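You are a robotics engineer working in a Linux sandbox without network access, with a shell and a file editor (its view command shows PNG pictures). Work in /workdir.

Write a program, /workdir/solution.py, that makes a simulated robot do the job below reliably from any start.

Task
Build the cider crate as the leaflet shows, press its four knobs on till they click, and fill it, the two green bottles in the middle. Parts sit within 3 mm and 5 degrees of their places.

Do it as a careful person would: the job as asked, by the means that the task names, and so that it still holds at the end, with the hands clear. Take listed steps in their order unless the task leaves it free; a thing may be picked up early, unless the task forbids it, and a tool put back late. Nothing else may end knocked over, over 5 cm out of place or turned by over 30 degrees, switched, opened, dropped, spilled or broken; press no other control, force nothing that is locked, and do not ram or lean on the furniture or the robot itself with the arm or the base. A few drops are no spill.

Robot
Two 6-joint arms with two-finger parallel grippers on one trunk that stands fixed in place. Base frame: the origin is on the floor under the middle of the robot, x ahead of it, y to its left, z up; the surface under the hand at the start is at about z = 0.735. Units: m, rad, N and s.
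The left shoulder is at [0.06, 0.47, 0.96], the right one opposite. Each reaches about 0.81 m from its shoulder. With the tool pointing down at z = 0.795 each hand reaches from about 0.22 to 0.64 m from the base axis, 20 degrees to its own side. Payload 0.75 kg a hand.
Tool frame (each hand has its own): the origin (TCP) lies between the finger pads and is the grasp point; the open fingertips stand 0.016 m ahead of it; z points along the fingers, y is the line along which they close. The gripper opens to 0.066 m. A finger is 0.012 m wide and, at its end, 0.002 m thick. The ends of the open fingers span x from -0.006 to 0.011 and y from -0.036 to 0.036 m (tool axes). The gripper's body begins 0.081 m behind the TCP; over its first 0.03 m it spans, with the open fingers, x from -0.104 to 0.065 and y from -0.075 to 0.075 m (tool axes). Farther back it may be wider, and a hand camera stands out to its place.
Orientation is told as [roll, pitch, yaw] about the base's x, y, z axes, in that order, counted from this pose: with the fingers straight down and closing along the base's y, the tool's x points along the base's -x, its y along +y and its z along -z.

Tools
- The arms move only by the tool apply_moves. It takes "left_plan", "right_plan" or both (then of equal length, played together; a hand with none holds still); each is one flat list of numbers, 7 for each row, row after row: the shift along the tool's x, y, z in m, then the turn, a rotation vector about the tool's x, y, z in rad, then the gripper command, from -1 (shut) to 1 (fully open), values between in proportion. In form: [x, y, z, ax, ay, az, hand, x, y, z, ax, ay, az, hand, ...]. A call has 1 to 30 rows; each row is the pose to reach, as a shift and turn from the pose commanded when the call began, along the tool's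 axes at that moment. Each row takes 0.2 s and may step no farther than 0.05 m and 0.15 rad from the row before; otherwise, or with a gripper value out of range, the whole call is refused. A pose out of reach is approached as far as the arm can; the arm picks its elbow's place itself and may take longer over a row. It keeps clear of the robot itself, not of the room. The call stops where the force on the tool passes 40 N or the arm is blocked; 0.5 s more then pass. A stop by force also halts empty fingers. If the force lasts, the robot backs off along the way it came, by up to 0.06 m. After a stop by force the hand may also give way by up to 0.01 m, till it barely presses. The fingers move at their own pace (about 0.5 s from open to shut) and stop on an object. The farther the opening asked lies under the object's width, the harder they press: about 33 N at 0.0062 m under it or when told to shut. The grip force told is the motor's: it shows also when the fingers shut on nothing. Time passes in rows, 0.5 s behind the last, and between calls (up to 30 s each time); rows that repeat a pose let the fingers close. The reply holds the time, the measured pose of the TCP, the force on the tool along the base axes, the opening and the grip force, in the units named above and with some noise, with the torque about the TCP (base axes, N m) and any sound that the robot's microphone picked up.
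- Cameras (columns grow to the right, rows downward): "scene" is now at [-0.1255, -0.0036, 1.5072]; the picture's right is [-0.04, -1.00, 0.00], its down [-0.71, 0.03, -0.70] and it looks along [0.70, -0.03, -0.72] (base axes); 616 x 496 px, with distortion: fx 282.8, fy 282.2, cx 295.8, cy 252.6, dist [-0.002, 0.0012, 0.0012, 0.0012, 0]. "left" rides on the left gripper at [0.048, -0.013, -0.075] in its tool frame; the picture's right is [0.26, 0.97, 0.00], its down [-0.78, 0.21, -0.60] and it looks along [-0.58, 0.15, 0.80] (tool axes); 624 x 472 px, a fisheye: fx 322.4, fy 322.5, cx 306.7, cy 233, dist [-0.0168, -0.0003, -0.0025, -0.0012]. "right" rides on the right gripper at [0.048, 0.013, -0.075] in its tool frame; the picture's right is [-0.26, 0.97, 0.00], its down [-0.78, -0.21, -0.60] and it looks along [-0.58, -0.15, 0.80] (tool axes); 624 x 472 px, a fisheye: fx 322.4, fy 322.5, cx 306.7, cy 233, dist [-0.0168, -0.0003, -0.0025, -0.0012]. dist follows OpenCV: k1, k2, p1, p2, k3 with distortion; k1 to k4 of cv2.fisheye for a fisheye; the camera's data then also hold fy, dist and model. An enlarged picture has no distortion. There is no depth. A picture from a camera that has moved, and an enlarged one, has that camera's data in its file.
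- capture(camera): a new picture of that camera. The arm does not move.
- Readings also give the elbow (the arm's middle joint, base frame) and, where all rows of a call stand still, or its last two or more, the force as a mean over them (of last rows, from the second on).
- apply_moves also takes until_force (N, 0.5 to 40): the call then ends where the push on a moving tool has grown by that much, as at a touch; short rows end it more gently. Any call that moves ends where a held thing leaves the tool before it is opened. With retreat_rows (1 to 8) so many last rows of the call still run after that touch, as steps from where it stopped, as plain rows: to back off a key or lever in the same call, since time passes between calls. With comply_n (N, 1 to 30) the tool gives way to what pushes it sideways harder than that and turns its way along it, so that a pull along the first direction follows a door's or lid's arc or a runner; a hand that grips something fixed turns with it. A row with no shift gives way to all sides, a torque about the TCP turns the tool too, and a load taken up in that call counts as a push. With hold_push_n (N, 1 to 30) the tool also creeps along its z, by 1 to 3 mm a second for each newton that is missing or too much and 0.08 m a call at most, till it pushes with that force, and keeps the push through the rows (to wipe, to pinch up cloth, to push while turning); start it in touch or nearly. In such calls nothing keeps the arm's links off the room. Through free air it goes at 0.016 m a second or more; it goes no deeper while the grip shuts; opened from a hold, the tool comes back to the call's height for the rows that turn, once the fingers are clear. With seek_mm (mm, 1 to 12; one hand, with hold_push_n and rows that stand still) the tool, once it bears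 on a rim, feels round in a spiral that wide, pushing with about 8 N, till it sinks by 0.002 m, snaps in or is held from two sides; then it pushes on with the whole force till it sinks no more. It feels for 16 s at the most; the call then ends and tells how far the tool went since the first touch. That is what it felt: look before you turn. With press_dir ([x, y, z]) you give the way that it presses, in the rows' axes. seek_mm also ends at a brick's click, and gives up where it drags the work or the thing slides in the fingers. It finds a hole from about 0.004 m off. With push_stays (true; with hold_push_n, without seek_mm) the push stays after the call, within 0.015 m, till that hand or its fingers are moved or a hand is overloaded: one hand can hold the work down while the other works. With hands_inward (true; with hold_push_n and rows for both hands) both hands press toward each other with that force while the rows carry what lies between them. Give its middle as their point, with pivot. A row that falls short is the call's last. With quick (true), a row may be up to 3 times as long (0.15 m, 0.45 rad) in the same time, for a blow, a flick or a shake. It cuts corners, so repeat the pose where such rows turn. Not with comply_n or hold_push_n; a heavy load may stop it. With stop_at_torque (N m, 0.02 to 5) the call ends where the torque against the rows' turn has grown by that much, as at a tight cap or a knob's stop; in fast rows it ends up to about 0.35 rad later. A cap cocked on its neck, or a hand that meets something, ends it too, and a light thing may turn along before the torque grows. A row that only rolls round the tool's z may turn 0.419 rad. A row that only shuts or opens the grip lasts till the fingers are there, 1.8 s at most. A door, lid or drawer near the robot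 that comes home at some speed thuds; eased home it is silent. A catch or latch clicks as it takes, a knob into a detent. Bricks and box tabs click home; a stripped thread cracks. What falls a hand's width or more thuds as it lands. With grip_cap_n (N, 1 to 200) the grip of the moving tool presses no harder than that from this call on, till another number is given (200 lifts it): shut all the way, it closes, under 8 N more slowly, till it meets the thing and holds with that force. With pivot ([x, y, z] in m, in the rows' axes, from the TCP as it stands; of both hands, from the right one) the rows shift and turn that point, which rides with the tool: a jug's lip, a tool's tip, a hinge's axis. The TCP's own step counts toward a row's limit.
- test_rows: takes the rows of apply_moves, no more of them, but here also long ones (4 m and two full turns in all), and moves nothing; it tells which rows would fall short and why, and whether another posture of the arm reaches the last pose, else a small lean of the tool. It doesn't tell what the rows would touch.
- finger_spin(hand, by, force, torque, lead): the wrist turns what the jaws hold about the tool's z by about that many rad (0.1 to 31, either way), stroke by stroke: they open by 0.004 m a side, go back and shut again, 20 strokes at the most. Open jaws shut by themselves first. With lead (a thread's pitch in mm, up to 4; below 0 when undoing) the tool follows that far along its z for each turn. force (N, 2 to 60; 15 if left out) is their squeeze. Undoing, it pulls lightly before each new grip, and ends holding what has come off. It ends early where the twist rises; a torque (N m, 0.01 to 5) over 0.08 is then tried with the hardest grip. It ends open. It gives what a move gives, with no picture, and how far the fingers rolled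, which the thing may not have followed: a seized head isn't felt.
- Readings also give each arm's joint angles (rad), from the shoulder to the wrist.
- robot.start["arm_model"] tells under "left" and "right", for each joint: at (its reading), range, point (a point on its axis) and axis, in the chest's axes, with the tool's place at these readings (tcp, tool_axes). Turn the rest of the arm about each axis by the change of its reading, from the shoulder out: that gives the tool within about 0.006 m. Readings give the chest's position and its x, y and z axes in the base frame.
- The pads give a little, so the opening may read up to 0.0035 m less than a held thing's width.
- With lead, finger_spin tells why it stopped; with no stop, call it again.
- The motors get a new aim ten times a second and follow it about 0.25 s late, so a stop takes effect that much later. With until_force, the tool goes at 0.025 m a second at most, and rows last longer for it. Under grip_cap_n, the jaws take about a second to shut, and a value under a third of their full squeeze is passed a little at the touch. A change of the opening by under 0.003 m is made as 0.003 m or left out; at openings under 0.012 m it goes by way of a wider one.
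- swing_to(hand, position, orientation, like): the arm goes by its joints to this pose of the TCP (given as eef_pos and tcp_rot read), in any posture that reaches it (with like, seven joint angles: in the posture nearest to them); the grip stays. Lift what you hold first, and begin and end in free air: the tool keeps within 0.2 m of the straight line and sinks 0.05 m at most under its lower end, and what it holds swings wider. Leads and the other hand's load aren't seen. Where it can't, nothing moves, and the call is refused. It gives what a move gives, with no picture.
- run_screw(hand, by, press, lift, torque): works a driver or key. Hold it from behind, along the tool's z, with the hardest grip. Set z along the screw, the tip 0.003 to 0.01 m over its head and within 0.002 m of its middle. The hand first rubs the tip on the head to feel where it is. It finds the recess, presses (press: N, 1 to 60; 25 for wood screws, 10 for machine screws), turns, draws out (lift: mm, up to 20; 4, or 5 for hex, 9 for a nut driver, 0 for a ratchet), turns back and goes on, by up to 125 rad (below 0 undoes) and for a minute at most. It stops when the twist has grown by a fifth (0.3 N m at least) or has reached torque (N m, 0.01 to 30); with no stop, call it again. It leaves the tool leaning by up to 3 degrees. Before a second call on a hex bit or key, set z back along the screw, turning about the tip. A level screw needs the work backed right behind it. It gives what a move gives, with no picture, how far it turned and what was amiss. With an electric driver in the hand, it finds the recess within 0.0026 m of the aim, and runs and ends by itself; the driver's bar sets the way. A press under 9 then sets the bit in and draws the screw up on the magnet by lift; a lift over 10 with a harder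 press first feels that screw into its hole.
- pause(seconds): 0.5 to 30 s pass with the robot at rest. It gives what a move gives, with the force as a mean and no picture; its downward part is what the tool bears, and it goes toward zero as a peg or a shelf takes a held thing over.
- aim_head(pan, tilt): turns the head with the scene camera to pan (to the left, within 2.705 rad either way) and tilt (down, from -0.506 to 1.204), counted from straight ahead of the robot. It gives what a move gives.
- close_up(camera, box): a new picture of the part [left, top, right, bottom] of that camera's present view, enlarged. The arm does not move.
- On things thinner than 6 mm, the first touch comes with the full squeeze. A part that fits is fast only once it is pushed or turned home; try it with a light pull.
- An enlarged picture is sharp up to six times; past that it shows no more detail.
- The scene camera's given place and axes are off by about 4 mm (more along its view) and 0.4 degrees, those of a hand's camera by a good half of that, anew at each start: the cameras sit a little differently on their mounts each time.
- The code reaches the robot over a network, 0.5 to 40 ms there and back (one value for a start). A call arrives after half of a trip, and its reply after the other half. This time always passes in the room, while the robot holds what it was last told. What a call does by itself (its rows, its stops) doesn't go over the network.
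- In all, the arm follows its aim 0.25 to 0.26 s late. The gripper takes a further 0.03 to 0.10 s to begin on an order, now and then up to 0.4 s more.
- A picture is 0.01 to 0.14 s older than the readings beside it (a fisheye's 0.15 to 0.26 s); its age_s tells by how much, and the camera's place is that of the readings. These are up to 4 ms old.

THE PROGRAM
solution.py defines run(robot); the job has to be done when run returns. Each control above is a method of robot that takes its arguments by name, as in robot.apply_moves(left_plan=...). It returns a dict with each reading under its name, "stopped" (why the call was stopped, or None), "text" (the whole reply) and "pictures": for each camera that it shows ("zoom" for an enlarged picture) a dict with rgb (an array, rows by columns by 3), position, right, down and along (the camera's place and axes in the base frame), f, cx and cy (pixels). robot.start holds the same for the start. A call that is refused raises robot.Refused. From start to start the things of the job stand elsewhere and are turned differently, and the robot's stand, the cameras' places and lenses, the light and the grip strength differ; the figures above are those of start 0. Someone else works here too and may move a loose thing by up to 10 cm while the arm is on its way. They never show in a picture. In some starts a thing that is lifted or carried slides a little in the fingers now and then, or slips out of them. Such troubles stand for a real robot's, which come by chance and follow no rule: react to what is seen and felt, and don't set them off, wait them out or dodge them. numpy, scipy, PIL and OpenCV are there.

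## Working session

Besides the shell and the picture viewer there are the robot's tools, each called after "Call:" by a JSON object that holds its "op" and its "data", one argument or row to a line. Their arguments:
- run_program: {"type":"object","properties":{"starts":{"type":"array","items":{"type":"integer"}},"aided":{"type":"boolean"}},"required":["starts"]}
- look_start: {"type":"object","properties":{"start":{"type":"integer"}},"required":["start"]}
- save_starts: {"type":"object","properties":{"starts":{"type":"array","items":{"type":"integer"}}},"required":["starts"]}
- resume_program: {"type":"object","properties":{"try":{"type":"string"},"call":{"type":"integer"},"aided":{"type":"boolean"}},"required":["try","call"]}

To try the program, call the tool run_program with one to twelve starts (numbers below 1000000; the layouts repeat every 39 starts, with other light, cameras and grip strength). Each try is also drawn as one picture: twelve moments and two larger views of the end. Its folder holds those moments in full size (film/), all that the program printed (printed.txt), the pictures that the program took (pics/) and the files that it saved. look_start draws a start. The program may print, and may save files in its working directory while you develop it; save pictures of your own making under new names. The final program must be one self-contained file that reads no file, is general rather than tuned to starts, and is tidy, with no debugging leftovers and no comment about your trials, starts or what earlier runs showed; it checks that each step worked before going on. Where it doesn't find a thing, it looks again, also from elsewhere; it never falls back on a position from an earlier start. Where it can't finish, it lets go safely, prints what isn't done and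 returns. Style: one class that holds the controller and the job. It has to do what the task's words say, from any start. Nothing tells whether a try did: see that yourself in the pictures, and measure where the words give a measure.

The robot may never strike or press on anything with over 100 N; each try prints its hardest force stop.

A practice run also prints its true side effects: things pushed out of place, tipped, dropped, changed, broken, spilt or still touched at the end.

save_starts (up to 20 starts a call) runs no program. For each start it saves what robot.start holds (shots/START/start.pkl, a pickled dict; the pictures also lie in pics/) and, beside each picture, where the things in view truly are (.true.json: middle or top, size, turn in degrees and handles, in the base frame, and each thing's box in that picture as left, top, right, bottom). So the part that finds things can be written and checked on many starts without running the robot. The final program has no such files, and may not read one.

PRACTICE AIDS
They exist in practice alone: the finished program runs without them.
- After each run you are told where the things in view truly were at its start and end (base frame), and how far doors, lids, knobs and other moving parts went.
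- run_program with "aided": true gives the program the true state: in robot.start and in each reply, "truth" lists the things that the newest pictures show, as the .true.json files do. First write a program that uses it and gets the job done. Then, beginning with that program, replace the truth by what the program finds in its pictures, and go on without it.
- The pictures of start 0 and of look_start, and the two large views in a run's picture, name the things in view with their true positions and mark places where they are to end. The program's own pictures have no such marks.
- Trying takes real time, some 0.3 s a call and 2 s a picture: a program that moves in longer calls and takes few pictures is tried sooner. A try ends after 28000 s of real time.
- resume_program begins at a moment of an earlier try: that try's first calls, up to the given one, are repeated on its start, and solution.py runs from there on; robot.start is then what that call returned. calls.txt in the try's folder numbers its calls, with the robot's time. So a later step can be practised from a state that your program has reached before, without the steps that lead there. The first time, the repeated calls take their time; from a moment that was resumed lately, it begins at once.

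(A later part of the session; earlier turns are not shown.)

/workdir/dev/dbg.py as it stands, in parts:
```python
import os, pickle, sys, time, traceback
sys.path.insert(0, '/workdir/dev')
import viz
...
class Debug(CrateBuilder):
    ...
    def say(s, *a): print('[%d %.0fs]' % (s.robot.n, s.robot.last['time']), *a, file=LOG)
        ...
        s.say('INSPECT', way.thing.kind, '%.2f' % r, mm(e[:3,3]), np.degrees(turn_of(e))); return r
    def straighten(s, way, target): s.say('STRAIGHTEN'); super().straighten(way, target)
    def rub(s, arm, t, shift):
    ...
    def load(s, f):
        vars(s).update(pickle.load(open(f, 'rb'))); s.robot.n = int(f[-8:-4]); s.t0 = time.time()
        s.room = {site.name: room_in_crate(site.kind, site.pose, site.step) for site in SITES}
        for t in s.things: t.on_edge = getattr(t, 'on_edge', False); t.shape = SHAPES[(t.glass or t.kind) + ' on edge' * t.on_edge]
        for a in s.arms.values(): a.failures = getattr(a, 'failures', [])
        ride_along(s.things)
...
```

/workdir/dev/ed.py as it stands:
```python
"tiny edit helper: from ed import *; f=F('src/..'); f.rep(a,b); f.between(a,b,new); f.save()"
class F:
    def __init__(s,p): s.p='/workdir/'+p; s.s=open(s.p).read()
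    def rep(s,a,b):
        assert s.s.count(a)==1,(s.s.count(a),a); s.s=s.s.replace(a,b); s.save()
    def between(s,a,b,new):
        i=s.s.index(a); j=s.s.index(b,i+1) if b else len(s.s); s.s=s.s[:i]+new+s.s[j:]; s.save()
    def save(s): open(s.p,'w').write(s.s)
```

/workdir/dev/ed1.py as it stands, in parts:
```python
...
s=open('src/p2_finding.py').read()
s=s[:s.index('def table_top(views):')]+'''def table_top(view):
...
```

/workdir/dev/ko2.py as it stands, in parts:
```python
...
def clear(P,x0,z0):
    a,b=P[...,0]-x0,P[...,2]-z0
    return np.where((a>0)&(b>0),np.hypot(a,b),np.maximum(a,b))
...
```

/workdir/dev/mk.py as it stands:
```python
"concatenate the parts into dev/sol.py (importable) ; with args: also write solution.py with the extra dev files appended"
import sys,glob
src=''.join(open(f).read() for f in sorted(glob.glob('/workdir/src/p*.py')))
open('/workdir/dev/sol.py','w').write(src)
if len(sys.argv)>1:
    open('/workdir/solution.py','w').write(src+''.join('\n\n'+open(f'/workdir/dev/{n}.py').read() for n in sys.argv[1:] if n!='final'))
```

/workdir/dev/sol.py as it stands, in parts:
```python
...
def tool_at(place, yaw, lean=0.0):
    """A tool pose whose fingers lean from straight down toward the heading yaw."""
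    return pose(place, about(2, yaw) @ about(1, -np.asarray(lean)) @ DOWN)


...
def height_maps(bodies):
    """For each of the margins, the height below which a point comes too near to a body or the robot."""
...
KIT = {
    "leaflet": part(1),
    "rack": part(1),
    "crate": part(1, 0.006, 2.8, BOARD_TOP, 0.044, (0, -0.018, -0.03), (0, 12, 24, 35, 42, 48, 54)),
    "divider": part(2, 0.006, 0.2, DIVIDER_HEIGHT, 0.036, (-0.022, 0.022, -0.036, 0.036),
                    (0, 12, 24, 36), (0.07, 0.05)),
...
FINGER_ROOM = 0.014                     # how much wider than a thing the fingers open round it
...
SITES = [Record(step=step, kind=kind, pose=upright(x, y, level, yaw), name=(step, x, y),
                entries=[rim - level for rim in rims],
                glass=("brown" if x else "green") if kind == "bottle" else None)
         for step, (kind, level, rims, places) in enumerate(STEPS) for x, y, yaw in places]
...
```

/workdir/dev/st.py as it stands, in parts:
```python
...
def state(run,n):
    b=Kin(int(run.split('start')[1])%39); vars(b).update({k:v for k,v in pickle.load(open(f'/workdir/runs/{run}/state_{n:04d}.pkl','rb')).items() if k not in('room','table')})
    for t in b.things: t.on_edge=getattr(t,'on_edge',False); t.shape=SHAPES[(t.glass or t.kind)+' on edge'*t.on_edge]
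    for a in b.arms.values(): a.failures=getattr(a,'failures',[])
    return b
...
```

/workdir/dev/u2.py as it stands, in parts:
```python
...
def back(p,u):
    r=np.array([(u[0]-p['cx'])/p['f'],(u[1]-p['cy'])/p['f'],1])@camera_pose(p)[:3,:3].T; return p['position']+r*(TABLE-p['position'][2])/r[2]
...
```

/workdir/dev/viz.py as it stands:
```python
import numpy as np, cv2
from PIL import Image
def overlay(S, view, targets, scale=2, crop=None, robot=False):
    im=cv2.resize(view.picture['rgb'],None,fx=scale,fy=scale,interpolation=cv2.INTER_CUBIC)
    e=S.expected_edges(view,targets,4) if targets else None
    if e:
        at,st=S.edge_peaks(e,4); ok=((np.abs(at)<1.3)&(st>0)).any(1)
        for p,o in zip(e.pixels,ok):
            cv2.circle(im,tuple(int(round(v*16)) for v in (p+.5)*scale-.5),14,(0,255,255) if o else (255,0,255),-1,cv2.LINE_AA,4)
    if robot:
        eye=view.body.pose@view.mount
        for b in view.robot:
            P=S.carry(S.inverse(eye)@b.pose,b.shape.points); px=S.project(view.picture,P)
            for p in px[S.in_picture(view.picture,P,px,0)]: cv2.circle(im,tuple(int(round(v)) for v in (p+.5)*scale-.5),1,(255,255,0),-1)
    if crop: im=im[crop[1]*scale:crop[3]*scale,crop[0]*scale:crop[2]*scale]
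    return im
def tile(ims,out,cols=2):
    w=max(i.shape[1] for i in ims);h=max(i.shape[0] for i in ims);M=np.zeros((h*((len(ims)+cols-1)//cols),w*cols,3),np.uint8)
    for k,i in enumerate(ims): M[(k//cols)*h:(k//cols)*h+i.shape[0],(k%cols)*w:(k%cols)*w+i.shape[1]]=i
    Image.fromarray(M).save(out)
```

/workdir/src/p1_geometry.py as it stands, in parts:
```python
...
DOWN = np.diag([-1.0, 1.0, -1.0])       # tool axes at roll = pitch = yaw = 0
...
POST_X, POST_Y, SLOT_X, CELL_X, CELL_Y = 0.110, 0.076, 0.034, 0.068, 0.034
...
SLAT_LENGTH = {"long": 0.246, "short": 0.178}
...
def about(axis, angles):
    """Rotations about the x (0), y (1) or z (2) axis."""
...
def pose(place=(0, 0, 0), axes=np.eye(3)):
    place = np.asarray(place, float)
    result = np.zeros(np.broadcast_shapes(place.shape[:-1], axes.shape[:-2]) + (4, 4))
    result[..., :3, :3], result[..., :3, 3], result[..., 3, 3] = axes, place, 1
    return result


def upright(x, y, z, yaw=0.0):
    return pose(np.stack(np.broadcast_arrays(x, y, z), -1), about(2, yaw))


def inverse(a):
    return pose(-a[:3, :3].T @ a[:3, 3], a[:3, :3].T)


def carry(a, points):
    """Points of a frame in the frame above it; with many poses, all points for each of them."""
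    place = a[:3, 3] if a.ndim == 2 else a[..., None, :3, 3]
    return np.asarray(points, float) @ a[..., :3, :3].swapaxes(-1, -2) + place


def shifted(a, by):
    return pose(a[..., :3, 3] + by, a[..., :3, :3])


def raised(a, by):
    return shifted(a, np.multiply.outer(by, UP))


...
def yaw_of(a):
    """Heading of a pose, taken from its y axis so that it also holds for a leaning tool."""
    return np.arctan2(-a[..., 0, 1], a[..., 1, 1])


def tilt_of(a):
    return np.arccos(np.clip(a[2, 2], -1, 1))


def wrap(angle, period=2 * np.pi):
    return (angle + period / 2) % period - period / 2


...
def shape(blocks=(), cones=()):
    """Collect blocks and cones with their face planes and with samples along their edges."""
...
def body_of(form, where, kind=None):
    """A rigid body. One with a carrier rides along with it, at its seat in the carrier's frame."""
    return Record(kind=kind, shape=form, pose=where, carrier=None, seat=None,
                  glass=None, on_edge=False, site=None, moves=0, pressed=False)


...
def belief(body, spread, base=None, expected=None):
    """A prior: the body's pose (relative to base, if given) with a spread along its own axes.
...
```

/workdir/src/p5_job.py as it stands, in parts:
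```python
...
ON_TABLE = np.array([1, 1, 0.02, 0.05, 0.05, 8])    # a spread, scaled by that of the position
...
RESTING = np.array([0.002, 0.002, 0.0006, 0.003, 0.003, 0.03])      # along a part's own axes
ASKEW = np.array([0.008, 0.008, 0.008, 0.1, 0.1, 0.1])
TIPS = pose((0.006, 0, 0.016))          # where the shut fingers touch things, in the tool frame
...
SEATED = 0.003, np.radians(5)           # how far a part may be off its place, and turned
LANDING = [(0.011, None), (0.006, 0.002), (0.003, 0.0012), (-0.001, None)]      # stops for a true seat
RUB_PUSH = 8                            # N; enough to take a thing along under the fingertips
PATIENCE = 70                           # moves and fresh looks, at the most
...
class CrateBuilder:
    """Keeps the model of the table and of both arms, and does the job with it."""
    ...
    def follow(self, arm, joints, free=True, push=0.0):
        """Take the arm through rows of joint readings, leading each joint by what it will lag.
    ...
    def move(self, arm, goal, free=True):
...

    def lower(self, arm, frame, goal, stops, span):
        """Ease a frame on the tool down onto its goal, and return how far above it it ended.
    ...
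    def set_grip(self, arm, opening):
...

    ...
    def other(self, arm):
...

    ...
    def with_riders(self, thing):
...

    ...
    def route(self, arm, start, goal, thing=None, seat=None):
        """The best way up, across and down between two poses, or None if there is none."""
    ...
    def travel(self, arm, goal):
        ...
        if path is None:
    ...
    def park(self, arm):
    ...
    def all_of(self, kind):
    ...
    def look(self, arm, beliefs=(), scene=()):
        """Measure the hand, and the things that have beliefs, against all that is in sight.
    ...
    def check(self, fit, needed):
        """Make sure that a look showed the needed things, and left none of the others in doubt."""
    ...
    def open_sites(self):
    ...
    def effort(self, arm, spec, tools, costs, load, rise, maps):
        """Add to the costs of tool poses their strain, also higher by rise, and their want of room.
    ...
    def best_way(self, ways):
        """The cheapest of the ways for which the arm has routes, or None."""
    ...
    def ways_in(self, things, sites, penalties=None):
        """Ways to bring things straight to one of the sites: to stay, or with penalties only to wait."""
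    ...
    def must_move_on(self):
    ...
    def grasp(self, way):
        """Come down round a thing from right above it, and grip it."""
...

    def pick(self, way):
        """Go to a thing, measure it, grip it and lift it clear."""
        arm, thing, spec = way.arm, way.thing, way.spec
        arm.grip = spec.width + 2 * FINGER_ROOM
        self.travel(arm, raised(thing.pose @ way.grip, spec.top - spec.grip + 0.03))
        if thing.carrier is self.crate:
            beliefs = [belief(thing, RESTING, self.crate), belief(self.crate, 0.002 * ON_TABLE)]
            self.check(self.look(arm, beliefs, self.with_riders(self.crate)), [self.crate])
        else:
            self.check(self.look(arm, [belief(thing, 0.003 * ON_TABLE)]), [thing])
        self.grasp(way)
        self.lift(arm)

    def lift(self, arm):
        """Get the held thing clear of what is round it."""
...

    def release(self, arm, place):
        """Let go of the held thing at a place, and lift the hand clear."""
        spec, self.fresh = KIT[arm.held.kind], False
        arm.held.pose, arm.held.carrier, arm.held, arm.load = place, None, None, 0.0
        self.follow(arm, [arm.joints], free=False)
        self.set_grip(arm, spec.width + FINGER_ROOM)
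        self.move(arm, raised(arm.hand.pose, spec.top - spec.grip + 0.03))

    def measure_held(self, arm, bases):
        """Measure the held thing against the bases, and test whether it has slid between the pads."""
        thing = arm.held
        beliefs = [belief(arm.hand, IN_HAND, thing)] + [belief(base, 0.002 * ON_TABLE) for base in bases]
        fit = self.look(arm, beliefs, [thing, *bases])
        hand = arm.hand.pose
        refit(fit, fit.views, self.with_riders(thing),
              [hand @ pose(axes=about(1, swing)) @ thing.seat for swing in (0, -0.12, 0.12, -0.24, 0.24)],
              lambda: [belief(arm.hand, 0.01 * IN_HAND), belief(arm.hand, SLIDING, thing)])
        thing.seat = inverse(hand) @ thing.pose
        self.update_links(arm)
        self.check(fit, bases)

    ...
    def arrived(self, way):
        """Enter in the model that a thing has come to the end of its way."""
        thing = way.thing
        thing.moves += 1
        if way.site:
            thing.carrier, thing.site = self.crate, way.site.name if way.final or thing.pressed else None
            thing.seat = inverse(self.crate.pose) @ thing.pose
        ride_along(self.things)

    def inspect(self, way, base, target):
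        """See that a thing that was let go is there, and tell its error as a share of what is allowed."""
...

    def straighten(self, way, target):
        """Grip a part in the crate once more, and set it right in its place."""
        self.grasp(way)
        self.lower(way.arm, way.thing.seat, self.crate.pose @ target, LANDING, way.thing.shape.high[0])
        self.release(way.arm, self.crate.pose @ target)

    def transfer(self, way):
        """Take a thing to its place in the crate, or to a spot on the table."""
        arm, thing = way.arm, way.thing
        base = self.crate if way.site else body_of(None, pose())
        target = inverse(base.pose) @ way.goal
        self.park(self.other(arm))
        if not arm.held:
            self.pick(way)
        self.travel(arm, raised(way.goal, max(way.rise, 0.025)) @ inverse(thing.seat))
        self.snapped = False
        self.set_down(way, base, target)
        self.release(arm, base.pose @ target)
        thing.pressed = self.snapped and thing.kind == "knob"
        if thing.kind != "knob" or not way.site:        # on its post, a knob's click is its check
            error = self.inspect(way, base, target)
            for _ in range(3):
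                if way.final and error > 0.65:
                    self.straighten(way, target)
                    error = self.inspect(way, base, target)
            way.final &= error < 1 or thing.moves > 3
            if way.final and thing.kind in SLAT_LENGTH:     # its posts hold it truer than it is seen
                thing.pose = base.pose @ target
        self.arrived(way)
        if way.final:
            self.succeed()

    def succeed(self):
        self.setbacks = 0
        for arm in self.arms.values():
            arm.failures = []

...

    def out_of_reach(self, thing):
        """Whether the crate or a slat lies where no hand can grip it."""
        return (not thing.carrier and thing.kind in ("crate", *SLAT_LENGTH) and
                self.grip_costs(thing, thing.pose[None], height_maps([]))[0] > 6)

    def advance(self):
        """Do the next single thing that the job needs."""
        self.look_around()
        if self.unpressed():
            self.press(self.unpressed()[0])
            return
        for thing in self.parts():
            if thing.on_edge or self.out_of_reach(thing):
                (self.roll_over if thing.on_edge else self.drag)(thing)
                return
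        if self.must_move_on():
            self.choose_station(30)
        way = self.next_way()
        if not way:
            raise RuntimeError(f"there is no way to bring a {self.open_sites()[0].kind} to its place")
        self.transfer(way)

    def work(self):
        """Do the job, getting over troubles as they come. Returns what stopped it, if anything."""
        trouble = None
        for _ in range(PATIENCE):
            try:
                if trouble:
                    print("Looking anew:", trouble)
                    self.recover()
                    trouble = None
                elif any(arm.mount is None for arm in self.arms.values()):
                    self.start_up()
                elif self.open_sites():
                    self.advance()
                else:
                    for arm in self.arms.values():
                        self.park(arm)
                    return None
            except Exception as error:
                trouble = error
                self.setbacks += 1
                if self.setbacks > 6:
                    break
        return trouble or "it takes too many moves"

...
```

```bash
cd /workdir; cp -r src dev/src_bak_8; cat > /tmp/e.py <<'E'
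import sys; sys.path.insert(0,'/workdir/dev')
from ed import *
f=F('src/p1_geometry.py')
f.rep("site=None, moves=0, pressed=False)","site=None, moves=0, pressed=False, square=False)")
f=F('src/p5_job.py')
f.rep("""LANDING = [(0.011, None), (0.006, 0.002), (0.003, 0.0012), (-0.001, None)]      # stops for a true seat
""","""LANDING = [(0.011, None), (0.006, 0.002), (0.003, 0.001)]       # a bottle's last stops over its place
CELL_PLAY = 0.003                       # between a bottle and the sides of its cell
""")
f.rep('''    def pick(self, way):
        """Go to a thing, measure it, grip it and lift it clear."""
''','''    def approach(self, way):
        """Go to a thing and measure it."""
''')
f.rep("""            self.check(self.look(arm, [belief(thing, 0.003 * ON_TABLE)]), [thing])
        self.grasp(way)
        self.lift(arm)
""","""            self.check(self.look(arm, [belief(thing, 0.003 * ON_TABLE)]), [thing])
""")
f.rep("""            self.pick(way)
""","""            self.approach(way)
            self.grasp(way)
            self.lift(arm)
""")
f.between("    def release(self, arm, place):","    def measure_held",'''    def release(self, arm, place):
        """Let go of the held thing at a place, and lift the hand clear."""
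        spec, self.fresh = KIT[arm.held.kind], False
        landed = arm.held.pose[2, 3] < place[2, 3] + 0.0015 or arm.held.kind != "bottle"
        arm.held.pose, arm.held.carrier, arm.held, arm.load = place, None, None, 0.0
        if landed:
            self.follow(arm, [arm.joints], free=False)
        self.set_grip(arm, spec.width + FINGER_ROOM)
        self.move(arm, raised(arm.hand.pose, spec.top - spec.grip + 0.03))

''')
f.between("    def straighten(self, way, target):","    def transfer",'''    def straighten(self, way, target, shove=None):
        """Grip a part in the crate once more and set it right, after a shove to one side if given."""
        arm, thing, goal = way.arm, way.thing, self.crate.pose @ target
        self.grasp(way)
        if shove is not None:
            self.lower(arm, thing.seat, goal, LANDING[:1], 0)
            self.lower(arm, thing.seat, shifted(goal, shove), [(0.008, 0.001)], 0)
        stops = LANDING + [(-0.001, None)] * (thing.kind != "bottle")
        self.lower(arm, thing.seat, goal, stops, thing.shape.high[0])
        self.release(arm, goal)

    def make_sure(self, way, base, target):
        """Check a thing that was let go, and straighten a part till it sits well."""
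        thing, error = way.thing, self.inspect(way, base, target)
        for _ in range(3):
            if way.final and error > 0.65:
                self.straighten(way, target)
                error = self.inspect(way, base, target)
        way.final &= error < 1 or thing.moves > 3
        if way.final and thing.kind in SLAT_LENGTH:     # its posts hold it truer than it is seen
            thing.pose = base.pose @ target

''')
f.between("""            error = self.inspect(way, base, target)
            for _ in range(3):
                if way.final and error > 0.65:
                    self.straighten(way, target)
                    error = self.inspect(way, base, target)
            way.final &=""","        self.arrived(way)\n        if way.final:","            self.make_sure(way, base, target)\n")
f.rep('''    def succeed(self):''','''    def sight(self, divider):
        """Look along a divider from above, between the bottles, and tell by how much it is turned."""
        tilts, heights, rolls = np.meshgrid(np.arange(-0.6, 0.7, 0.2), (0.3, 0.34), np.arange(12) * np.pi / 6)
        eyes = raised(pose(axes=about(1, tilts)) @ tool_at(heights[..., None] * (0, 0, 1), rolls), 0.04)
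        maps, options = height_maps(self.things), []
        for arm in self.arms.values():
            tools = (divider.pose @ eyes @ inverse(arm.mount)).reshape(-1, 4, 4)
            costs = tilts.ravel() ** 2 + 2 * tilt_of(tools @ pose(axes=DOWN)) ** 2
            options.append((arm, tools, self.effort(arm, KIT["bottle"], tools, costs, 0.0, 0.0, maps)))
        arm, tools, costs = min(options, key=lambda option: option[2].min())
        self.park(self.other(arm))
        self.travel(arm, tools[costs.argmin()])
        beliefs = [belief(divider, PIVOTING, self.crate), belief(self.crate, 0.002 * ON_TABLE)]
        self.check(self.look(arm, beliefs, self.with_riders(self.crate)), [self.crate])
        return wrap(yaw_of(divider.seat) - np.pi / 2, np.pi)

    def square_up(self, divider):
        """See that the bottles have not turned a divider in its slot; if they have, one turns it back."""
        angle = self.sight(divider)
        divider.square = abs(angle) < 0.7 * SEATED[1]
        if divider.square:
            return
        ways = []
        for bottle in self.all_of("bottle"):
            x, y, _ = (bottle.seat - divider.seat)[:3, 3]
            if abs(x) < CELL_X and x * y * angle < 0:
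                ways += self.ways_in([bottle], [site for site in SITES if site.name == bottle.site])
        way = self.best_way(ways)
        if not way:
            raise RuntimeError("a divider is askew, and no bottle beside it can be reached")
        target = upright(*way.site.pose[:3, 3], yaw_of(way.thing.seat))
        self.park(self.other(way.arm))
        self.approach(way)
        side = np.sign((divider.seat - target)[0, 3])
        self.straighten(way, target, side * CELL_PLAY * self.crate.pose[:3, 0])
        self.make_sure(way, self.crate, target)
        self.arrived(way)

    def succeed(self):''')
f.rep("""        thing.moves += 1
""","""        thing.moves += 1
        for divider in self.all_of("divider"):
            divider.square = False
""")
f.rep("""ASKEW = np""","""PIVOTING = np.array([0.0005, 0.0005, 0.0003, 0.003, 0.003, 0.06])
ASKEW = np""")
f.rep("""    def out_of_reach(self, thing):""","""    def unsquared(self):
        return [divider for divider in self.all_of("divider") if not divider.square]

    def out_of_reach(self, thing):""")
f.rep("""                return
        if self.must_move_on():""","""                return
        if not self.open_sites():
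            self.square_up(self.unsquared()[0])
            return
        if self.must_move_on():""")
f.rep("elif self.open_sites():\n                    self.advance()","elif self.open_sites() or self.unsquared():\n                    self.advance()")
f=F('dev/dbg.py')
f.rep("def straighten(s, way, target): s.say('STRAIGHTEN'); super().straighten(way, target)","""def straighten(s, way, target, shove=None): s.say('STRAIGHTEN', '' if shove is None else 'SHOVE'); super().straighten(way, target, shove)
    def sight(s, d):
        r = super().sight(d); s.say('SIGHT', d.site, '%.1f' % np.degrees(r)); return r""")
f.rep("t.on_edge = getattr(t, 'on_edge', False);","t.on_edge = getattr(t, 'on_edge', False); t.square = getattr(t, 'square', False);")
E
python /tmp/e.py; sed -n 48,72p src/p1_geometry.py; sed -n 96,106p src/p1_geometry.py; cat dev/st.py | head -20; cat dev/x10.py; ls runs/038_start146/state_09*; tail -3 runs/038_start146/calls.txt | cut -c1-100
```

```text
def about(axis, angles):
    """Rotations about the x (0), y (1) or z (2) axis."""
    angles = np.asarray(angles, float)
    a, b = (axis + 1) % 3, (axis + 2) % 3
    result = np.zeros(angles.shape + (3, 3))
    result[..., axis, axis] = 1
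    result[..., a, a] = result[..., b, b] = np.cos(angles)
    result[..., b, a], result[..., a, b] = np.sin(angles), -np.sin(angles)
    return result


def pose(place=(0, 0, 0), axes=np.eye(3)):
    place = np.asarray(place, float)
    result = np.zeros(np.broadcast_shapes(place.shape[:-1], axes.shape[:-2]) + (4, 4))
    result[..., :3, :3], result[..., :3, 3], result[..., 3, 3] = axes, place, 1
    return result


def upright(x, y, z, yaw=0.0):
    return pose(np.stack(np.broadcast_arrays(x, y, z), -1), about(2, yaw))


def inverse(a):


def yaw_of(a):
    """Heading of a pose, taken from its y axis so that it also holds for a leaning tool."""
    return np.arctan2(-a[..., 0, 1], a[..., 1, 1])


def tilt_of(a):
    return np.arccos(np.clip(a[2, 2], -1, 1))


"load a saved state into the offline planner"
import sys,pickle; sys.path[:0]=['/workdir/dev']
from kin import *
import sol
def state(run,n):
    b=Kin(int(run.split('start')[1])%39); vars(b).update({k:v for k,v in pickle.load(open(f'/workdir/runs/{run}/state_{n:04d}.pkl','rb')).items() if k not in('room','table')})
    for t in b.things: t.on_edge=getattr(t,'on_edge',False); t.shape=SHAPES[(t.glass or t.kind)+' on edge'*t.on_edge]
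    for a in b.arms.values(): a.failures=getattr(a,'failures',[])
    return b
if __name__=='__main__':
    np.set_printoptions(precision=3,suppress=True,linewidth=200)
    for run,n in zip(sys.argv[1::2],sys.argv[2::2]):
        b=state(run,int(n)); sites=b.next_sites(); print(run,n,'crate',w(b.crate.pose),'station',w(b.station),[s.name for s in sites],[(a.name,a.errors[:6]) for a in b.arms.values()])
        for t in b.loose(sites[0]):
            print('  ',w(t.pose),'in',sorted('%s%.1f'%(x.arm.name[0],x.cost) for x in b.ways_in([t],sites))[:3],'aside',sorted('%s%.1f'%(x.arm.name[0],x.cost) for x in b.ways_aside(t,sites))[:3])
        g,c=all_grips(sites[0].kind)
        for s in sites:
            for a in b.arms.values():
                T=b.crate.pose@s.pose@g; H=raised(T,s.entries[0]+HOVER); print('  site',s.name,a.name,'strain %.1f'%(b.room[s.name]+strain(a,H,.2)+c).min(),'effort %.1f'%b.effort(a,KIT[s.kind],T,c,.2,s.entries[0]+HOVER,height_maps(b.things)).min())
def run(robot):
    b=Debug(robot)
    try:
        b.load('/workdir/runs/028_start76/state_0417.pkl'); b.table=table_top(b.view(b.lens,b.head,pose())); b.survey()
        for _ in range(3):
            try: b.advance()
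            except RuntimeError as e: b.recover()
    except Exception: print(traceback.format_exc()[-700:])
    finally: b.end()
runs/038_start146/state_0914.pkl
runs/038_start146/state_0953.pkl
951 1380.4 s close_up
952 1386.0 s apply_moves
953 1388.2 s apply_moves
```

```bash
cd /workdir; cat > /tmp/e.py <<'E'
import sys; sys.path.insert(0,'/workdir/dev')
from ed import *
f=F('src/p1_geometry.py')
f.rep("np.arccos(np.clip(a[2, 2], -1, 1))","np.arccos(np.clip(a[..., 2, 2], -1, 1))")
f=F('src/p5_job.py')
f.rep("divider.square = abs(angle) < 0.7 * SEATED[1]","divider.square = abs(angle) < SEATED[1] * (0.7 if self.setbacks < 2 else 1)")
E
python /tmp/e.py; python dev/mk.py; cat > dev/t22.py <<'E'
"offline: viewpoints and shoves at the end states"
from st import *
import glob,time
class Stop(Exception): pass
for d in sorted(glob.glob('/workdir/runs/03[78]_*')):
    n=int(sorted(glob.glob(d+'/state_*'))[-1][-8:-4]); b=state(d.split('/')[-1],n); out=[]
    if b.open_sites(): continue
    for t in b.all_of('divider'):
        def travel(arm,goal):
            out.append('%s lean%.0f%s'%(arm.name[0],180-np.degrees(tilt_of(goal)),'' if b.route(arm,arm.hand.pose,goal) is not None else ' NOROUTE'))
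            eye=(goal@arm.mount)[:3,3]; P=carry(t.pose,[(x,0,.0599) for x in np.linspace(-.06,.06,21)]); raise Stop
        b.travel=travel; b.park=lambda a:None
        try: CrateBuilder.sight(b,t)
        except Stop: pass
        for ang in (-.1,.1):
            b.sight=lambda t:ang
            def app(way): out.append('%.0f'%way.cost); raise Stop
            b.approach=app
            try: b.square_up(t)
            except Stop: pass
            except RuntimeError: out.append('NONE')
    print(d[-3:],*out)
E
cd dev; OMP_NUM_THREADS=1 python t22.py
```

```text
111 l lean14 0 0 l lean14 0 0
117 r lean2 0 0 r lean14 0 0
118 l lean2 0 0 r lean2 0 0
120 l lean2 0 0 r lean2 0 0
122 r lean14 0 0 r lean14 0 0
123 r lean14 0 0 r lean14 0 0
124 l lean14 0 0 l lean14 0 0
126 r lean14 0 0 r lean14 0 0
128 l lean14 0 0 l lean14 0 0
129 r lean14 0 0 l lean14 0 0
130 l lean14 0 0 r lean2 0 0
131 l lean14 0 0 l lean14 0 0
132 r lean2 0 0 r lean14 0 0
133 l lean14 0 0 l lean14 0 0
134 r lean14 0 0 r lean14 0 0
136 r lean14 0 0 r lean14 0 0
137 r lean14 0 0 r lean14 0 0
138 l lean14 0 0 l lean14 0 0
141 r lean14 0 0 l lean14 0 0
142 l lean2 0 0 l lean14 0 0
143 l lean14 0 0 l lean14 0 0
145 l lean2 0 0 l lean14 0 0
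146 l lean14 0 0 l lean2 0 0
```

```bash
cd /workdir; python dev/mk.py dbg x3; sed -i 's/(0.7 if self.setbacks < 2/(0.3 if self.setbacks < 2/' solution.py; grep -c "0.3 if self.setbacks" solution.py
```

```text
1
```

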